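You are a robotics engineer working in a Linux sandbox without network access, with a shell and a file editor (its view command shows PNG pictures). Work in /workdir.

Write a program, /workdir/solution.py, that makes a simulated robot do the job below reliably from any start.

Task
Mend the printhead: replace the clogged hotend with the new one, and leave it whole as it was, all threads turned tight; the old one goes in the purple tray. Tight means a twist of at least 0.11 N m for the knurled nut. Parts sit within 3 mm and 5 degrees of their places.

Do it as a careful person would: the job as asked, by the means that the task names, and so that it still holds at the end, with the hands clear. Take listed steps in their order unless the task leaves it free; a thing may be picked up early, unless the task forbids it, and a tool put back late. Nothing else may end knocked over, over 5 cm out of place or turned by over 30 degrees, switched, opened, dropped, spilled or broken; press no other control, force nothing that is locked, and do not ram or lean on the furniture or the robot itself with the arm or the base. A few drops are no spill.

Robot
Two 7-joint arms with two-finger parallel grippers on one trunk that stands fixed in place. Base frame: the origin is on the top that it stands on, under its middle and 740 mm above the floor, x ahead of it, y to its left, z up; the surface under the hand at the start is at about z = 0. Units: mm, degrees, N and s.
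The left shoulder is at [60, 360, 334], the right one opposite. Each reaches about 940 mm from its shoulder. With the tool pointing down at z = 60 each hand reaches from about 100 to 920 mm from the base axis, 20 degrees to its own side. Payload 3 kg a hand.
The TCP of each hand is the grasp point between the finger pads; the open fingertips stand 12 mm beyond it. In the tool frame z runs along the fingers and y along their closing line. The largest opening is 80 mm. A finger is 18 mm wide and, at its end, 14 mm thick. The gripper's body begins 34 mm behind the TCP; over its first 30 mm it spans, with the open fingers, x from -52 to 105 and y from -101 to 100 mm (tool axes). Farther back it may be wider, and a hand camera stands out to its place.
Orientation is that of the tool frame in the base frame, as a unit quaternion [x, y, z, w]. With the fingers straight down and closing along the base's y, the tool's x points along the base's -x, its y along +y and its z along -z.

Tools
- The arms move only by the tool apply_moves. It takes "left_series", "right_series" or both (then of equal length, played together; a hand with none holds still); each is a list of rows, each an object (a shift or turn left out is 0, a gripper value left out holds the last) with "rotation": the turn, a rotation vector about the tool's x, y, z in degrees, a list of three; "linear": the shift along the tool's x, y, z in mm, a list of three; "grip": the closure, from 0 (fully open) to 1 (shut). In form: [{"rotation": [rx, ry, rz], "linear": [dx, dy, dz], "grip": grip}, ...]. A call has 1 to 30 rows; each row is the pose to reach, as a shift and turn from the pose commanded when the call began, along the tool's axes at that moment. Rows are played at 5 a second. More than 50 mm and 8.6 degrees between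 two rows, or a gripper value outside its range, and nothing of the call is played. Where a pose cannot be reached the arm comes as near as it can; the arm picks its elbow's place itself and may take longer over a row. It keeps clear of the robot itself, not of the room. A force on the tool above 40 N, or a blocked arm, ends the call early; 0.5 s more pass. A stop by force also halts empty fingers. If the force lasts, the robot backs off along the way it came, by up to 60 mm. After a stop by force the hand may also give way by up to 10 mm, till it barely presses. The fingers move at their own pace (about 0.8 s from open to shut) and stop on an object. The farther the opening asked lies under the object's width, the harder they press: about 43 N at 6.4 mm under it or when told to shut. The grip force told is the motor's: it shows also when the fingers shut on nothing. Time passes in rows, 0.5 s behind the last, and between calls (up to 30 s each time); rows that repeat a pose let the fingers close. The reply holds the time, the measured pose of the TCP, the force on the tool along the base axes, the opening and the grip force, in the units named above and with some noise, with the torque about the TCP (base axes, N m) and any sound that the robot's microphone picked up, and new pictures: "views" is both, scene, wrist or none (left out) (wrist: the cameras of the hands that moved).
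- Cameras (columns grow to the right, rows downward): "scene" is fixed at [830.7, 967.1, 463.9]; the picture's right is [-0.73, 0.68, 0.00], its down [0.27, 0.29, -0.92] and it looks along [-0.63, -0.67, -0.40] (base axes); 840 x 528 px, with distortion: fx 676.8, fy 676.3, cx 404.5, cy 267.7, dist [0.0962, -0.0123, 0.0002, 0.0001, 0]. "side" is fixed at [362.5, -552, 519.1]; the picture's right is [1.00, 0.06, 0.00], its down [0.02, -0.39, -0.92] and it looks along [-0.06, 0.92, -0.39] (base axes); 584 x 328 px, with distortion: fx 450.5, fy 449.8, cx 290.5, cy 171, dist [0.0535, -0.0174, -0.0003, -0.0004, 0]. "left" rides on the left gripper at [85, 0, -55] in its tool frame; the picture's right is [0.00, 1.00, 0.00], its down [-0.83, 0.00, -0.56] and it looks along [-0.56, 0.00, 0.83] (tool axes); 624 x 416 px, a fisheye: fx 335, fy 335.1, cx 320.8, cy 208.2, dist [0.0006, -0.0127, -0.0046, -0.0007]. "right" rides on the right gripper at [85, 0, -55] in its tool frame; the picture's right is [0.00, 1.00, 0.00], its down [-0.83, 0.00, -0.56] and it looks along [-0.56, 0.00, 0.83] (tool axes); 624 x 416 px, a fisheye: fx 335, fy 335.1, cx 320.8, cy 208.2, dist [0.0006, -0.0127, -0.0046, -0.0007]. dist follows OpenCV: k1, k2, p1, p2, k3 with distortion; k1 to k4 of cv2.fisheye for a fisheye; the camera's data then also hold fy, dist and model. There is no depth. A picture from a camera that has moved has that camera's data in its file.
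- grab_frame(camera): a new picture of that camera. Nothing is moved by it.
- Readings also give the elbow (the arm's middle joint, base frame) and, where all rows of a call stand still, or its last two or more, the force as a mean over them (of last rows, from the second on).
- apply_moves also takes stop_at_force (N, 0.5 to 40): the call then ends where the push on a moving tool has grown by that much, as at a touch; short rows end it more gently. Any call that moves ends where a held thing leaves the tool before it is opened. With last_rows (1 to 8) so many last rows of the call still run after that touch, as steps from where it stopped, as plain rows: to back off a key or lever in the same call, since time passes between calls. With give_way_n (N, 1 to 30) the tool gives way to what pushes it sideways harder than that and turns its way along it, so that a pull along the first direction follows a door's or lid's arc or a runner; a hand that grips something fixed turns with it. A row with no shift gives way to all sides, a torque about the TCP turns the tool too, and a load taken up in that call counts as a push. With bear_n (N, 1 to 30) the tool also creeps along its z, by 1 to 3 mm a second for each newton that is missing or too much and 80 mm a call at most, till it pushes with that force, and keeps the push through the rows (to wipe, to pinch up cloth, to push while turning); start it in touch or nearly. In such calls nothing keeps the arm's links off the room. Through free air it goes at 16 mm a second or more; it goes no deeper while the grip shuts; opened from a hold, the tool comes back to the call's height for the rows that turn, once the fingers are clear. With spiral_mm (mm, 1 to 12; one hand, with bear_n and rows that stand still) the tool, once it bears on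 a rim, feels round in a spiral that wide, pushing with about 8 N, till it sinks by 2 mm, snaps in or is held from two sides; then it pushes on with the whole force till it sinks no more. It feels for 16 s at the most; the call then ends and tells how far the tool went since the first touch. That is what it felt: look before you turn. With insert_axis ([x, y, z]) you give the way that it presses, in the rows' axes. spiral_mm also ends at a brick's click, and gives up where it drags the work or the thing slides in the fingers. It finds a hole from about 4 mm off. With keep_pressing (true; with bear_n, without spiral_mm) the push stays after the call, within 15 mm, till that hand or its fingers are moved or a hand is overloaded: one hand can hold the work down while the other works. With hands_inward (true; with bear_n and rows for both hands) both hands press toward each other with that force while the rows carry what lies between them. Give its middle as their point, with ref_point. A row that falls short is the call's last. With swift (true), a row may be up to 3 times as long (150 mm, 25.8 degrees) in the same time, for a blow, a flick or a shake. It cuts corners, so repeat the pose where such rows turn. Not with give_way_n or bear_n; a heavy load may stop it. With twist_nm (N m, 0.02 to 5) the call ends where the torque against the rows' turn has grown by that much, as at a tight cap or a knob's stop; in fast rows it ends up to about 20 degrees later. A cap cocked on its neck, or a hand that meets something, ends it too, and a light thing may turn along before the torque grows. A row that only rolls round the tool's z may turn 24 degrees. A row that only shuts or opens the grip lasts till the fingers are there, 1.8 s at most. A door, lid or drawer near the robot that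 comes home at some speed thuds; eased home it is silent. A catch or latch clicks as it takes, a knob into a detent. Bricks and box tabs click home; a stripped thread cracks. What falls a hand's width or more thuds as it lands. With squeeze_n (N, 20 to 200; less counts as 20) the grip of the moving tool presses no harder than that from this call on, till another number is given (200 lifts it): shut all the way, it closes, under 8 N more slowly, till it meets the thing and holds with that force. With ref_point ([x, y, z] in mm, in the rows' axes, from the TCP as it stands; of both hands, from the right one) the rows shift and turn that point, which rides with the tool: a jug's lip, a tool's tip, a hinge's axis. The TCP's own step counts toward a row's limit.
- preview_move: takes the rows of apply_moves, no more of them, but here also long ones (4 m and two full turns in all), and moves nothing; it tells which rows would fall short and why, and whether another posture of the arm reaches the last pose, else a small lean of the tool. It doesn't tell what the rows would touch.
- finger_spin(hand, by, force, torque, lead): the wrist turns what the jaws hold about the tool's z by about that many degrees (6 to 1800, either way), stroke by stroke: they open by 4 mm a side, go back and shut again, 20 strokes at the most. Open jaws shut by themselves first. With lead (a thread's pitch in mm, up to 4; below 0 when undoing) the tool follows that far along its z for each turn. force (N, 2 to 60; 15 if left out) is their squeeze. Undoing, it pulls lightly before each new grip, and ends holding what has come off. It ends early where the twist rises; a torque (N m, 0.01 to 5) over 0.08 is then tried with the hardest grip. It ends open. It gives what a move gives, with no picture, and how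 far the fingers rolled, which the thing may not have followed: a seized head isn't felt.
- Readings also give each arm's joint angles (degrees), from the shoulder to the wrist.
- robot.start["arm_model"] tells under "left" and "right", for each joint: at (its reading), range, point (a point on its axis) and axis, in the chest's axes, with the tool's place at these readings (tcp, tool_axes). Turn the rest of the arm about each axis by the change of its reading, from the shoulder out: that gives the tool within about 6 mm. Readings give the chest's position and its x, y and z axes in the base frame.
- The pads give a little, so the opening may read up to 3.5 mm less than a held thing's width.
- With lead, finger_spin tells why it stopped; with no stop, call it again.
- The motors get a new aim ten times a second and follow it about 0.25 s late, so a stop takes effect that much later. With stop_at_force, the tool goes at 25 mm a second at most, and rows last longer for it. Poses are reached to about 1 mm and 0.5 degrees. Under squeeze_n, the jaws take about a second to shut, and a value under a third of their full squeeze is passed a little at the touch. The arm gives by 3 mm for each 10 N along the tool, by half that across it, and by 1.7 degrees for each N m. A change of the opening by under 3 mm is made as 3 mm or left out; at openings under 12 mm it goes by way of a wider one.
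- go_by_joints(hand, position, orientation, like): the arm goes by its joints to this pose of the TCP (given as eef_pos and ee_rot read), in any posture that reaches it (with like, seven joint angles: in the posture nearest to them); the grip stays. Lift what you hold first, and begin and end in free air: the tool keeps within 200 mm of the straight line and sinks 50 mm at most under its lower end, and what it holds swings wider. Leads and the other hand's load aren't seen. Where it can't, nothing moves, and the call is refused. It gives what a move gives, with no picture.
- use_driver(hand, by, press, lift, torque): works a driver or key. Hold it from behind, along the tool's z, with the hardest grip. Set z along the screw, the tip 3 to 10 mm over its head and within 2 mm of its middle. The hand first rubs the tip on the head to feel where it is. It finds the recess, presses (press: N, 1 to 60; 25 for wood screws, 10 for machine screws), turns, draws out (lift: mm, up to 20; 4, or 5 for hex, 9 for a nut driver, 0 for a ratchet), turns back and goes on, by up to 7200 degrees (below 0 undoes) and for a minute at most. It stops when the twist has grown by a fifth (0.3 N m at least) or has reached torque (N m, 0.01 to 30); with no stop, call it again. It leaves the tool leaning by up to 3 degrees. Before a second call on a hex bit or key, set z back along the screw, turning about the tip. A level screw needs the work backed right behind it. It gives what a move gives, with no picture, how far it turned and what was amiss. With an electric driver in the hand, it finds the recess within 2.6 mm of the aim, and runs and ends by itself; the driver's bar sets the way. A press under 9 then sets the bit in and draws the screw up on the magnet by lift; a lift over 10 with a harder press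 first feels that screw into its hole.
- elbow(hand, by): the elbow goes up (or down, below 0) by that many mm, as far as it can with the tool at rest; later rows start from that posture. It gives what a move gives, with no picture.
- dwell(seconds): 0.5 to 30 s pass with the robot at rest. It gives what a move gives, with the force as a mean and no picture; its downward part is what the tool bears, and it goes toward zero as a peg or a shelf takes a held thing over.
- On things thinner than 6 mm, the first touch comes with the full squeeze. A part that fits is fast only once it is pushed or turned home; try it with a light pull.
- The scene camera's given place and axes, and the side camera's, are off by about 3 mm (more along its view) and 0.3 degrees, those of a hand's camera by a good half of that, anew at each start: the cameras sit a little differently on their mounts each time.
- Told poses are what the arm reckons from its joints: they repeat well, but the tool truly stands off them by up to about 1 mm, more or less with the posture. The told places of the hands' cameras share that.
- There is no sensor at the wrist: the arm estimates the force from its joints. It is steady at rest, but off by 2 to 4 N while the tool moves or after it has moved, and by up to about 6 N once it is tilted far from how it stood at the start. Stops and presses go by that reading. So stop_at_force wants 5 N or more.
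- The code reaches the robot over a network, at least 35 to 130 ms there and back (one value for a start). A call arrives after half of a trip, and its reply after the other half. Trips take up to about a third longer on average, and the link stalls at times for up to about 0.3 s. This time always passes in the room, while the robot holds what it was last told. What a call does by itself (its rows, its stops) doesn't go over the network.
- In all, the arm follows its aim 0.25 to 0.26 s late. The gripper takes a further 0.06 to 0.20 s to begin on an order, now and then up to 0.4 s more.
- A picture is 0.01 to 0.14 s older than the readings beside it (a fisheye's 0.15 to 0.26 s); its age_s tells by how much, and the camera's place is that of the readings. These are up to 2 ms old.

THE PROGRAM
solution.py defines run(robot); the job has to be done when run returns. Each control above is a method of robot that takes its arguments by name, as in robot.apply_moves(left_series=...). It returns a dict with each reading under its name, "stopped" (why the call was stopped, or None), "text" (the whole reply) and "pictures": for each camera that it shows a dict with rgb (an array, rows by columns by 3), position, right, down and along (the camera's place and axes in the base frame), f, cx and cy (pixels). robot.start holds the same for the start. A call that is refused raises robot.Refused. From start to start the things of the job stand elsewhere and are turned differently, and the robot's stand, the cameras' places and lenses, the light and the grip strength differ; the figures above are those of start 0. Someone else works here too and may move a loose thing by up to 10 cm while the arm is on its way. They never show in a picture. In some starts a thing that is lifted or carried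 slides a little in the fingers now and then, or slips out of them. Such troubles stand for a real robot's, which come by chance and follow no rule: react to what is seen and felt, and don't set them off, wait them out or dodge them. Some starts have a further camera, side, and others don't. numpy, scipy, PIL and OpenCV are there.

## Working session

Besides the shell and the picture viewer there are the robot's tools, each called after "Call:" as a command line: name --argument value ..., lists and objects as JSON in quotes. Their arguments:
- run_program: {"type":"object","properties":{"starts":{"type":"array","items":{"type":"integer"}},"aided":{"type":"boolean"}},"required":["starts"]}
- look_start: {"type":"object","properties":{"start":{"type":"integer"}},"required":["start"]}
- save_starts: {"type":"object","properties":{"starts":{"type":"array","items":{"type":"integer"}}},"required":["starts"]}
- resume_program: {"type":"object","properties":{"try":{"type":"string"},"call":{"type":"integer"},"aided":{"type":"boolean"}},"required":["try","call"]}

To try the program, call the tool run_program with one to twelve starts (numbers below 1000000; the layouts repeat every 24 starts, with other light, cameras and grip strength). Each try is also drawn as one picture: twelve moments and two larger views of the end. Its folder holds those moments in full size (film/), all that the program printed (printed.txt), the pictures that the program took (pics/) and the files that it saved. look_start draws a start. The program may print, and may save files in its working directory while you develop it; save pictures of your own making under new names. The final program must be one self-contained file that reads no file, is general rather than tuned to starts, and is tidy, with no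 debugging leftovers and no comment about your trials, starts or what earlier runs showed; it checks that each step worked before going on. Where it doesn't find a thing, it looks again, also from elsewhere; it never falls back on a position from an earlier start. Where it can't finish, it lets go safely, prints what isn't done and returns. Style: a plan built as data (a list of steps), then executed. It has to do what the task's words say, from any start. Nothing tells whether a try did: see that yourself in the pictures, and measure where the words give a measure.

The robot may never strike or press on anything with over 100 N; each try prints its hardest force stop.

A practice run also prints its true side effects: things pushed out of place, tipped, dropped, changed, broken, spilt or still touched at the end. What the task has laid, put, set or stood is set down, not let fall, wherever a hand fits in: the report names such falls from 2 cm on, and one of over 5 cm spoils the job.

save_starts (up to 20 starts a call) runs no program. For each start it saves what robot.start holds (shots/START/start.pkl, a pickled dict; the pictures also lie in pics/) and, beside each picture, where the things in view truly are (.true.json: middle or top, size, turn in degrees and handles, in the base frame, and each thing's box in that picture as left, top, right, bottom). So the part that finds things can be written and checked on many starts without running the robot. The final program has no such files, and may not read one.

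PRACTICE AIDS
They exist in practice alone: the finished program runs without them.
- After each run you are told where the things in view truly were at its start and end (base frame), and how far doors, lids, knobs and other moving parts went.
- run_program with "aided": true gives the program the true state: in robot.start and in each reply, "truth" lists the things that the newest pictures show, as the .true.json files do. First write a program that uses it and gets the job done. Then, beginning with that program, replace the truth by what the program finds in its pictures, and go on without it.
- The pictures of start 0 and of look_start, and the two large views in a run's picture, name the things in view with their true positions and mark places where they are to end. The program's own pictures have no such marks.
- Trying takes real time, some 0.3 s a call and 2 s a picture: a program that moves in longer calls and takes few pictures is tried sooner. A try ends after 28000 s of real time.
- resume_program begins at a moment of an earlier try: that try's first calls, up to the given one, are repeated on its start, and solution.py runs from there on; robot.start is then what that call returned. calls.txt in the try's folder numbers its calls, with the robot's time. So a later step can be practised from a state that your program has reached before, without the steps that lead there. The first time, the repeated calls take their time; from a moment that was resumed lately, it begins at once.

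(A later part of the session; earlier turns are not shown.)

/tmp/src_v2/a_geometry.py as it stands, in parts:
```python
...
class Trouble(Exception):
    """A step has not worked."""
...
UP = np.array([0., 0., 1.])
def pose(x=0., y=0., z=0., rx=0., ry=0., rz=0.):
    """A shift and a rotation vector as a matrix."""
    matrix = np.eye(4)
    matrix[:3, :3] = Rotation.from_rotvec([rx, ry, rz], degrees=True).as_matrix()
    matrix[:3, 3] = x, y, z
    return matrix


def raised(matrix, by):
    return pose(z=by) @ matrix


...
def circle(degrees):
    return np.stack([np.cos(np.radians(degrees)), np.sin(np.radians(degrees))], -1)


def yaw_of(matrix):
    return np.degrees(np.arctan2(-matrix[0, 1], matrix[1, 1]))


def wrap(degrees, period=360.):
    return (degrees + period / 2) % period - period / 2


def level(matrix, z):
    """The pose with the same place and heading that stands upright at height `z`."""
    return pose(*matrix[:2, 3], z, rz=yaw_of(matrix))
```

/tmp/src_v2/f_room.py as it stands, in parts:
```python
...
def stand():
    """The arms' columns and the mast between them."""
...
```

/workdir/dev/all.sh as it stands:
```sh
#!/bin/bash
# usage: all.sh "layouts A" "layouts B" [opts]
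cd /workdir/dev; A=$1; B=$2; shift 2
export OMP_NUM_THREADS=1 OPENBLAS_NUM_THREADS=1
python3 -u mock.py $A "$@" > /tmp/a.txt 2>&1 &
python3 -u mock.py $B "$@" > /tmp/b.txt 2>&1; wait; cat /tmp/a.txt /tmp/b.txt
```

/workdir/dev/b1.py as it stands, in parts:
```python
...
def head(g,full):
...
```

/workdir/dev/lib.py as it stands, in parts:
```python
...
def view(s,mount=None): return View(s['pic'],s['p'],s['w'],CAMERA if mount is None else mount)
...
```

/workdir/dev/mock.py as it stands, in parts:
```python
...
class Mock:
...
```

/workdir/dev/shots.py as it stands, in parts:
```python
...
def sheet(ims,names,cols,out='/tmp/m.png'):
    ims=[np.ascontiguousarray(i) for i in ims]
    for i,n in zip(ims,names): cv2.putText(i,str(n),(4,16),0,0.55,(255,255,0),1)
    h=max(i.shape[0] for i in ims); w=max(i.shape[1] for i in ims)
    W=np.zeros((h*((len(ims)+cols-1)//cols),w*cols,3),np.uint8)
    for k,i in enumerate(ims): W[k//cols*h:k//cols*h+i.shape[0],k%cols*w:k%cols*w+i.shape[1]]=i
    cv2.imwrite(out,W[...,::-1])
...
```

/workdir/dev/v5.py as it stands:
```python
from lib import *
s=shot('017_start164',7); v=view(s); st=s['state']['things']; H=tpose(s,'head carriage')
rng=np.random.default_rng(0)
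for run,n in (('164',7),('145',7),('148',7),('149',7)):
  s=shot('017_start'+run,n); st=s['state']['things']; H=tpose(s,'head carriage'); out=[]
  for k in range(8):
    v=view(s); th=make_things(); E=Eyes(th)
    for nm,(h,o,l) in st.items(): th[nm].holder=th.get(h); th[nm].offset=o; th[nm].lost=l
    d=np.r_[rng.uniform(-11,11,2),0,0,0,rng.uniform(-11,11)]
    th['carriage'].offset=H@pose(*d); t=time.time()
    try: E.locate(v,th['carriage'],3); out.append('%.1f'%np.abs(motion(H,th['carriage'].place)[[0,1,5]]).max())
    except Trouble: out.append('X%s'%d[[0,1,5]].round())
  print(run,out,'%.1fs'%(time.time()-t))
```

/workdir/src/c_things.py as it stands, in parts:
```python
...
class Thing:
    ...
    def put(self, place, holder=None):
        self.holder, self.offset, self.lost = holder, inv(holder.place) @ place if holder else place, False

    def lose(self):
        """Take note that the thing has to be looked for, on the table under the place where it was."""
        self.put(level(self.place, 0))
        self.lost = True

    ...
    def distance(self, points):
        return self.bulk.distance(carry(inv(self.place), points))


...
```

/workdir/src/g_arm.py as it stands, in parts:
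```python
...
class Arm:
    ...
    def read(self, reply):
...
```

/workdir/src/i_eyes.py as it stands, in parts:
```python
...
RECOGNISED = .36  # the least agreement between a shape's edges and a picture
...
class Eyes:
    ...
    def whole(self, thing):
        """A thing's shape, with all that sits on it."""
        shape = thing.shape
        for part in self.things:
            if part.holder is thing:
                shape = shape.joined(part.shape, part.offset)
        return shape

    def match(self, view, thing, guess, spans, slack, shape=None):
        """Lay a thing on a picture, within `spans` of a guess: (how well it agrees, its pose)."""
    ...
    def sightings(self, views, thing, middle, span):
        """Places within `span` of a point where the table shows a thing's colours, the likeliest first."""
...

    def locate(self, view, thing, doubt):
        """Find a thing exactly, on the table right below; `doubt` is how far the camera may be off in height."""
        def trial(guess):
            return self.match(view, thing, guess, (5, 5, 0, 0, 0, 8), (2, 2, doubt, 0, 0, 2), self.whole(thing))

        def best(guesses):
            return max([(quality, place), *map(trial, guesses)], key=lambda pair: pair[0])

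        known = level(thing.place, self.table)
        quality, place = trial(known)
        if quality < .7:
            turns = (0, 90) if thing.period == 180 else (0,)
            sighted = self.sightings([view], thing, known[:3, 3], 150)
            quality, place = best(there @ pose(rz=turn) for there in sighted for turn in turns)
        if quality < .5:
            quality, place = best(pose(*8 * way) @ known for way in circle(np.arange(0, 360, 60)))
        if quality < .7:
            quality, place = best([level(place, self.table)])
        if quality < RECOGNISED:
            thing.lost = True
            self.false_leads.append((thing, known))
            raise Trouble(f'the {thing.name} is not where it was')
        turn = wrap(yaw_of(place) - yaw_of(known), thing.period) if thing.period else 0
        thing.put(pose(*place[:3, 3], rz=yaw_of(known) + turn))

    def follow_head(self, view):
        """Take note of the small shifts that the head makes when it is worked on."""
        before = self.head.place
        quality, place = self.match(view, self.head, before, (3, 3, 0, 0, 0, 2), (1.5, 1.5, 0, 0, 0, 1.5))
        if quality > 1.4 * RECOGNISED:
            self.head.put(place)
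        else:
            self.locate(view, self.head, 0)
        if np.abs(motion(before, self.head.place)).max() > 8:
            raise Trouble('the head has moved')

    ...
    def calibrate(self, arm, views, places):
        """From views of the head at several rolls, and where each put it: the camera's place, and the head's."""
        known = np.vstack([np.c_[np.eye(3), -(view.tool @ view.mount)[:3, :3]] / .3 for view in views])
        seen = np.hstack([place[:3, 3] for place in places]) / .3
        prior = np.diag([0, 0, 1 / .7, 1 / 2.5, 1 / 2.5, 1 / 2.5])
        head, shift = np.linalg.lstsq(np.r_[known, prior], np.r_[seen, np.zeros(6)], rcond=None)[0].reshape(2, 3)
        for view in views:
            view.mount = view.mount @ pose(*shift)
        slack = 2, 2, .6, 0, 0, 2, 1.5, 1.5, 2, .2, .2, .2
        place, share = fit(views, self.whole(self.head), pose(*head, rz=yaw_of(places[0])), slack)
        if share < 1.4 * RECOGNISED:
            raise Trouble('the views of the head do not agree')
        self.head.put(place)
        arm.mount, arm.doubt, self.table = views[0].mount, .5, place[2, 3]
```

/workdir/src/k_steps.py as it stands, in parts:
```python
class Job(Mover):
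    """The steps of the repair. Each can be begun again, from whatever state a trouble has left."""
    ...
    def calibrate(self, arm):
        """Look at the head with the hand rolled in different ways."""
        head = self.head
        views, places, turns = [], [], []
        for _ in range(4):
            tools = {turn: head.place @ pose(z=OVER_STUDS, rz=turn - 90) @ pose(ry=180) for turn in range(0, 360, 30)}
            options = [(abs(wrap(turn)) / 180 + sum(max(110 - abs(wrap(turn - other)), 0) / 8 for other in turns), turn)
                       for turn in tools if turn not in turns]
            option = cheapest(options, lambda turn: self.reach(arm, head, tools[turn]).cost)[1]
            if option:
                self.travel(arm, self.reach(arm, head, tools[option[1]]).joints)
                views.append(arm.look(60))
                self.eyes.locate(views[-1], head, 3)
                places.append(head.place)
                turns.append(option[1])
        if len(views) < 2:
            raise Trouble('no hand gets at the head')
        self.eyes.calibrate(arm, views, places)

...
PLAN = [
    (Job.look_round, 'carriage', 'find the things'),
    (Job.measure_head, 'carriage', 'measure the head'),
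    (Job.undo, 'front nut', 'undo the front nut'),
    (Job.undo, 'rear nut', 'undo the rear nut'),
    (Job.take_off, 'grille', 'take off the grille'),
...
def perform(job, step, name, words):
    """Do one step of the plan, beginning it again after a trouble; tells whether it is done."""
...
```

```bash
cd /workdir; python3 - <<'E'
import re
p='/workdir/src/i_eyes.py'; s=open(p).read()
a=s.index('    def locate('); b=s.index('    def follow_head(')
s=s[:a]+'''    def locate(self, view, thing, doubt):
        """Find a thing exactly, on the table right below; `doubt` is how far the camera may be off in height.

        Returns the pose at which it appears, which is above or under the table by the camera's error.
        """
        def best(guesses):
            trials = [self.match(view, thing, raised(guess, z), (5, 5, 0, 0, 0, 8), (2, 2, doubt, 0, 0, 2), shape)
                      for guess in guesses for z in ((0, -3, 3, -6, 6) if doubt > 1 else (0,))]
            return max([(quality, place), *trials], key=lambda pair: pair[0])

        shape, known = self.whole(thing), level(thing.place, self.table)
        quality, place = 0, known
        quality, place = best([known])
        if quality < .7:
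            turns = (0, 90) if thing.period == 180 else (0,)
            sighted = self.sightings([view], thing, known[:3, 3], 150)
            quality, place = best(there @ pose(rz=turn) for there in sighted for turn in turns)
        if quality < .5:
            quality, place = best(pose(*8 * way) @ known for way in circle(np.arange(0, 360, 60)))
        if quality < .7:
            quality, place = best([level(place, self.table)])
        if quality < RECOGNISED:
            thing.lose()
            self.false_leads.append((thing, known))
            raise Trouble(f'the {thing.name} is not where it was')
        turn = wrap(yaw_of(place) - yaw_of(known), thing.period) if thing.period else 0
        along = (view.tool @ view.mount)[:3, 2]
        thing.put(pose(*place[:3, 3] + (self.table - place[2, 3]) / along[2] * along, rz=yaw_of(known) + turn))
        return place

'''+s[b:]
s=s.replace("1 / 2.5, 1 / 2.5, 1 / 2.5])","1 / 2, 1 / 2, 1 / 3.5])")
open(p,'w').write(s)
p='/workdir/src/k_steps.py'; s=open(p).read()
a='''                self.eyes.locate(views[-1], head, 3)
                places.append(head.place)
'''
assert a in s
s=s.replace(a,'''                places.append(self.eyes.locate(views[-1], head, 3))
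''')
open(p,'w').write(s)
E
cd dev; python3 v5.py; python3 l1.py | cut -c1-200
```

```text
164 ['2.4', '2.4', '2.4', '2.4', '2.4', '2.4', '2.4', '2.4'] 2.5s
145 ['0.9', '0.9', '0.9', '0.9', '0.9', '0.9', '0.9', '0.9'] 2.5s
148 ['1.1', '1.1', '1.1', '1.1', '1.1', '1.1', '1.1', '1.1'] 2.3s
149 ['2.3', '2.3', '2.3', '2.3', '2.3', '2.3', '2.3', '2.3'] 2.9s
0 head [328. 505.] -69 r305 b  29 | new [223. 352.] r163 b  -3 neck dir rel. radial -150 | tray [ 81. 166.] | leaf [([522.0, 178.0], -151), ([54.0, -874.0], 45), ([793.0, -121.0], 45)]
1 head [ 587. -231.] 113 r792 b -48 | new [439. -85.] r585 b -50 neck dir rel. radial   48 | tray [336.  39.] | leaf [([365.0, -383.0], 131)]
2 head [228. 305.] -143 r176 b -18 | new [ 49. 184.] r176 b -94 neck dir rel. radial  168 | tray [190.  25.] | leaf [([508.0, 417.0], -101), ([599.0, -730.0], -90)]
3 head [288. 519.] -107 r278 b  35 | new [338. 313.] r282 b -10 neck dir rel. radial -129 | tray [ 81. 166.] | leaf [([533.0, 275.0], -142), ([54.0, -874.0], 45), ([793.0, -121.0], 45)]
4 head [ 572. -363.] 118 r886 b -55 | new [ 672. -225.] r847 b -44 neck dir rel. radial   71 | tray [378. -81.] | leaf [([360.0, -526.0], 142), ([91.0, -793.0], -45), ([363.0, -525.0], 141)]
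5 head [ 461. -142.] -162 r642 b -51 | new [379.  37.] r454 b -45 neck dir rel. radial  -47 | tray [237. -11.] | leaf [([368.0, -399.0], 138)]
6 head [274. 293.] -139 r224 b -17 | new [227. 434.] r183 b  24 neck dir rel. radial   22 | tray [ 81. 166.] | leaf [([533.0, 142.0], -143), ([54.0, -874.0], 45), ([793.0, -121.0], 45)]
7 head [365. 449.] -149 r317 b  16 | new [178. 379.] r120 b   9 neck dir rel. radial  127 | tray [ 81. 166.] | leaf [([528.0, 164.0], -142), ([54.0, -874.0], 45), ([793.0, -121.0], 45)]
8 head [ 655. -336.] 119 r916 b -49 | new [ 577. -148.] r725 b -45 neck dir rel. radial    4 | tray [482. -23.] | leaf [([385.0, -492.0], 117), ([91.0, -793.0], -45)]
9 head [ 542. -205.] 113 r742 b -50 | new [400.  97.] r429 b -38 neck dir rel. radial -143 | tray [339. -54.] | leaf [([350.0, -363.0], 137)]
10 head [ 684. -315.] -168 r919 b -47 | new [ 536. -247.] r771 b -52 neck dir rel. radial   -6 | tray [463. -50.] | leaf [([347.0, -542.0], 144), ([91.0, -793.0], -45)]
11 head [311. 548.] -140 r313 b  37 | new [243. 289.] r197 b -21 neck dir rel. radial    9 | tray [ 81. 166.] | leaf [([567.0, 211.0], -151), ([54.0, -874.0], 45), ([793.0, -121.0], 45)]
12 head [304. 400.] -106 r247 b   9 | new [180. 438.] r143 b  33 neck dir rel. radial   -0 | tray [ 81. 166.] | leaf [([541.0, 217.0], -143), ([54.0, -874.0], 45), ([793.0, -121.0], 45)]
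13 head [427. -72.] -159 r567 b -50 | new [342. 125.] r367 b -40 neck dir rel. radial   65 | tray [202.  25.] | leaf [([355.0, -400.0], 129)]
14 head [ 483. -277.] 143 r765 b -56 | new [326.  63.] r399 b -48 neck dir rel. radial  117 | tray [237. -11.] | leaf [([343.0, -509.0], 143), ([359.0, -488.0], 137)]
15 head [ 590. -312.] 163 r856 b -52 | new [ 636. -113.] r745 b -39 neck dir rel. radial   79 | tray [482. -32.] | leaf [([384.0, -553.0], 129), ([91.0, -793.0], -45)]
16 head [255. 223.] -90 r238 b -35 | new [ 80. 188.] r173 b -83 neck dir rel. radial -131 | tray [190. -75.] | leaf [([521.0, 209.0], -77), ([599.0, -830.0], -90)]
17 head [240. 178.] -64 r256 b -45 | new [ 83. 204.] r157 b -82 neck dir rel. radial  -87 | tray [190. -75.] | leaf [([514.0, 303.0], -83), ([599.0, -830.0], -90)]
18 head [333. 409.] -171 r278 b  10 | new [229. 542.] r248 b  47 neck dir rel. radial -159 | tray [180. 255.] | leaf [([793.0, -121.0], 45), ([590.0, 195.0], -146), ([54.0, -874.0], 45)]
19 head [297. 483.] -99 r267 b  27 | new [169. 290.] r130 b -33 neck dir rel. radial   51 | tray [ 81. 166.] | leaf [([504.0, 187.0], -117), ([54.0, -874.0], 45), ([793.0, -121.0], 45)]
20 head [185. -69.] 163 r447 b -74 | new [260. 323.] r203 b -10 neck dir rel. radial  156 | tray [147. 180.] | leaf []
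21 head [ 533. -180.] 147 r718 b -49 | new [399. -89.] r563 b -53 neck dir rel. radial   75 | tray [237. -11.] | leaf [([384.0, -419.0], 140)]
22 head [ 719. -292.] 144 r927 b -45 | new [ 503. -218.] r729 b -53 neck dir rel. radial  -21 | tray [532. -83.] | leaf [([366.0, -541.0], 145), ([91.0, -793.0], -45)]
23 head [ 645. -267.] 94 r858 b -47 | new [ 411. -255.] r708 b -60 neck dir rel. radial  115 | tray [378. -81.] | leaf [([404.0, -536.0], 129), ([91.0, -793.0], -45)]
```

```bash
cd /workdir; timeout 570 dev/all.sh "12 5" "6" -v 2>&1 | cut -c1-230
```

```text
  find the things                          5.5s cpu 35 sim 15 swings [302. 400.   0.] ('r', [55, 7, 0, 93, 0, 119, 0])
  measure the head                         4.7s cpu 74 sim 31 swings [303.93 399.62   0.  ] ('r', [60, 66, 28, 44, -27, 74, 96])
  undo the front nut                       5.0s cpu 67 sim 4 swings [231.8  254.95   0.  ] ('r', [71, 39, 4, 106, -4, 35, -93])
  undo the rear nut                        5.7s cpu 84 sim 12 swings [399.9  543.58   0.  ] ('l', [-26, 13, -2, 157, 3, 10, -76])
  take off the grille                      2.0s cpu 33 sim 9 swings [231.88  87.81   0.  ] ('r', [59, 22, 8, 140, -10, 19, -88])
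  take off the fan                         1.2s cpu 25 sim 4 swings [255.54 183.48   0.  ] ('r', [71, 32, -1, 120, 1, 28, -49])
  take off the shroud                      2.2s cpu 27 sim 4 swings [184.05 -32.67   0.  ] ('r', [72, 10, -2, 163, 3, 7, -97])
  take off the cooling duct                4.6s cpu 30 sim 6 swings [ 423.92 -104.1     0.  ] ('r', [50, 17, -13, 147, 13, 17, -183])
  take off the neck clamp                  4.1s cpu 28 sim 4 swings [ 303.66 -104.59    0.  ] ('r', [40, 8, 5, 163, -5, 9, -114])
  put the clogged hotend in the purple tray 3.4s cpu 29 sim 5 swings [ 80.8  166.23   3.5 ] ('r', [18, 61, 69, 125, -75, 58, 3])
  put in the new hotend                    23.0s cpu 85 sim 26 swings [304.17 399.76  34.  ] ('r', [60, 69, 29, 44, -28, 72, -84])
  put on the neck clamp                    1.5s cpu 29 sim 4 swings [323.19 394.18  45.  ] ('r', [64, 67, 15, 44, -15, 70, -89])
  put on the cooling duct                  1.5s cpu 30 sim 5 swings [284.5  405.18  45.  ] ('r', [56, 72, 43, 44, -42, 75, -78])
  put on the shroud                        1.4s cpu 30 sim 5 swings [304.08 399.57  59.  ] ('r', [60, 68, 28, 45, -28, 72, -84])
  put on the fan                           1.1s cpu 26 sim 4 swings [303.99 399.89  69.  ] ('r', [60, 68, 28, 45, -28, 72, -83])
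  put on the grille                        1.2s cpu 26 sim 4 swings [303.63 399.89  84.  ] ('r', [60, 68, 28, 44, -28, 72, -84])
  turn the rear nut tight                  5.2s cpu 114 sim 10 swings [328.63 413.17  92.  ] ('l', [41, 11, -58, 148, -161, -28, -152])
  turn the front nut tight                 5.0s cpu 116 sim 12 swings [279.14 385.82  92.  ] ('r', [60, 60, 24, 59, -23, 65, 75])
  take the hands away                      0.3s cpu 11 sim 6 swings [303.79 399.69   0.  ]
12 OK  ['left', 'right'] sim 897 calls 490 swings 170 pics 60 strokes 43 cpu 79 max 23 leaflet 26 (take off the fan)
  find the things                          5.8s cpu 32 sim 13 swings [ 458. -140.    0.] ('r', [55, 7, 0, 93, 0, 119, 0])
  measure the head                         3.3s cpu 30 sim 11 swings [ 460.58 -142.17    0.  ] ('l', [48, 28, 4, 106, -3, 45, -139])
  undo the front nut                       2.9s cpu 62 sim 2 swings [484.64   1.59   0.  ] ('l', [33, 30, 6, 125, -7, 26, 69])
  undo the rear nut                        5.9s cpu 70 sim 2 swings [ 580.6  -118.06    0.  ] ('l', [46, 49, -4, 87, 4, 44, -155])
  take off the grille                      4.3s cpu 21 sim 3 swings [316.58 121.72   0.  ] ('l', [43, 10, 0, 163, 1, 7, -164])
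  take off the fan                         1.7s cpu 26 sim 4 swings [ 148.54 -142.42    0.  ] ('l', [91, 25, -10, 134, 11, 22, 0])
  take off the shroud                      6.2s cpu 30 sim 6 swings [124.82  98.07   0.  ] ('l', [114, 23, -51, 155, -119, -20, 24])
  take off the cooling duct                1.5s cpu 26 sim 4 swings [ 316.47 -118.52    0.  ] ('l', [56, 26, 5, 129, -5, 25, -7])
  take off the neck clamp                  1.5s cpu 23 sim 3 swings [ 628.15 -166.08    0.  ] ('l', [42, 63, 1, 60, -1, 57, 16])
  put the clogged hotend in the purple tray 5.5s cpu 24 sim 3 swings [237.09 -11.18   3.5 ] ('l', [61, 12, 3, 153, -3, 15, -44])
  put in the new hotend                    1.4s cpu 24 sim 2 swings [ 460.73 -142.66   34.  ] ('l', [48, 32, 4, 106, -3, 42, -19])
  put on the neck clamp                    1.0s cpu 23 sim 2 swings [ 466.77 -161.02   45.  ] ('l', [39, 35, 14, 101, -12, 45, -13])
  put on the cooling duct                  1.4s cpu 26 sim 4 swings [ 454.42 -123.31   45.  ] ('l', [45, 29, 6, 112, -5, 40, -18])
  put on the shroud                        1.7s cpu 29 sim 5 swings [ 460.71 -142.23   59.  ] ('l', [48, 31, 4, 106, -3, 42, -19])
  put on the fan                           1.4s cpu 28 sim 6 swings [ 460.52 -142.38   69.  ] ('l', [48, 31, 4, 106, -3, 42, -19])
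  put on the grille                        1.0s cpu 22 sim 2 swings [ 460.74 -142.16   84.  ] ('l', [48, 32, 4, 106, -3, 42, -19])
  turn the rear nut tight                  4.4s cpu 100 sim 2 swings [ 485.75 -155.09   92.  ] ('l', [42, 36, 10, 99, -8, 45, -161])
  turn the front nut tight                 5.5s cpu 101 sim 2 swings [ 435.31 -129.12   92.  ] ('l', [36, 29, 17, 112, -13, 40, -161])
  take the hands away                      0.1s cpu 8 sim 4 swings [ 460.68 -142.06    0.  ]
5 OK  ['left'] sim 705 calls 381 swings 80 pics 54 strokes 42 cpu 56 max 6 leaflet 50 (put on the cooling duct)
  find the things                          5.6s cpu 34 sim 15 swings [272. 292.   0.] ('r', [55, 7, 0, 93, 0, 119, 0])
  measure the head                         2.2s cpu 19 sim 5 swings [274.25 293.11   0.  ] ('r', [71, 36, 0, 94, 0, 50, -29])
  undo the front nut                       3.4s cpu 77 sim 2 swings [225.86 101.08   0.  ] ('r', [64, 23, 5, 138, -6, 19, -140])
  undo the rear nut                        3.1s cpu 66 sim 2 swings [394.19 341.26   0.  ] ('r', [64, 64, 1, 58, -1, 57, -174])
  take off the grille                      1.5s cpu 22 sim 2 swings [178.29   5.01   0.  ] ('r', [72, 13, 0, 158, 0, 10, -104])
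  take off the fan                         3.7s cpu 25 sim 4 swings [ 322.08 -115.04    0.  ] ('r', [62, 11, -14, 161, 20, 8, -57])
  take off the shroud                      4.3s cpu 28 sim 5 swings [ 466.18 -139.11    0.  ] ('r', [52, 22, -19, 143, 23, 18, -119])
  take off the cooling duct                6.9s cpu 33 sim 9 swings [-158.01  124.79    0.  ] ('r', [152, 32, -35, 128, 37, 31, 2])
  take off the neck clamp                  8.6s cpu 30 sim 8 swings [ 370.1  -210.79    0.  ] ('r', [31, 7, -5, 165, 4, 8, -108])
  put the clogged hotend in the purple tray 3.2s cpu 28 sim 5 swings [ 80.82 165.91   3.5 ] ('r', [21, 54, 65, 126, -70, 52, 1])
  put in the new hotend                    78.0s cpu 95 sim 33 swings [274.43 292.86  34.  ] ('r', [71, 38, 0, 94, 0, 47, -59])
  put on the neck clamp                    1.4s cpu 30 sim 6 swings [287.35 278.14  45.  ] ('r', [67, 37, 4, 97, -3, 46, -59])
  put on the cooling duct                  6.7s cpu 37 sim 13 swings [260.91 308.27  45.  ] ('r', [76, 40, -3, 91, 3, 49, -59])
  put on the shroud                        1.8s cpu 30 sim 7 swings [274.17 292.89  59.  ] ('r', [72, 38, 0, 94, 0, 47, -59])
  put on the fan                           1.5s cpu 28 sim 5 swings [274.22 293.29  69.  ] ('r', [72, 38, 0, 94, 0, 47, -59])
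  put on the grille                        1.1s cpu 22 sim 2 swings [274.26 293.03  84.  ] ('r', [71, 38, 0, 94, 0, 47, -59])
  turn the rear nut tight                  4.7s cpu 100 sim 2 swings [302.52 291.28  92.  ] ('r', [77, 40, -9, 92, 8, 49, 78])
  turn the front nut tight                 5.0s cpu 117 sim 2 swings [245.83 294.91  92.  ] ('r', [83, 38, -10, 96, 8, 47, -38])
  take the hands away                      0.2s cpu 10 sim 5 swings [274.29 293.19   0.  ]
6 OK  ['right'] sim 829 calls 470 swings 132 pics 55 strokes 68 cpu 143 max 78 leaflet 1 (put on the shroud)
      Trying to put in the new hotend: the right arm finds no way x5
```

```bash
cd /workdir/dev; cat > w1.py <<'E'
from mock import *
ims=[];names=[]
for l in map(int,sys.argv[1:]):
    import mock
    mock.W=W=Mock(l); job=W.job=Job(W); perform(job,*PLAN[0]); R=job.planner.room
    b=R.bare; im=np.dstack([np.clip(b*3,0,200)+40*(b>0)]*3).astype(np.uint8)
    h=cv2.resize(R.heights.astype(np.float32),b.shape[::-1],interpolation=cv2.INTER_NEAREST); im[h>0,0]=120; im[h>60]=(255,0,0)
    for t in job.things.values():
        if not t.holder: im[t.distance(R.top+5*UP)<0]=(0,255,0)
    im[R.stand.distance(R.top+5*UP)<0]=(0,0,255)
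    ims.append(np.ascontiguousarray(im[::-1,::-1])); names.append(l)
sheet(ims,names,3)
E
python3 w1.py 5 6 12 2 0 16 4 20 22
```

```text
(no output)
```

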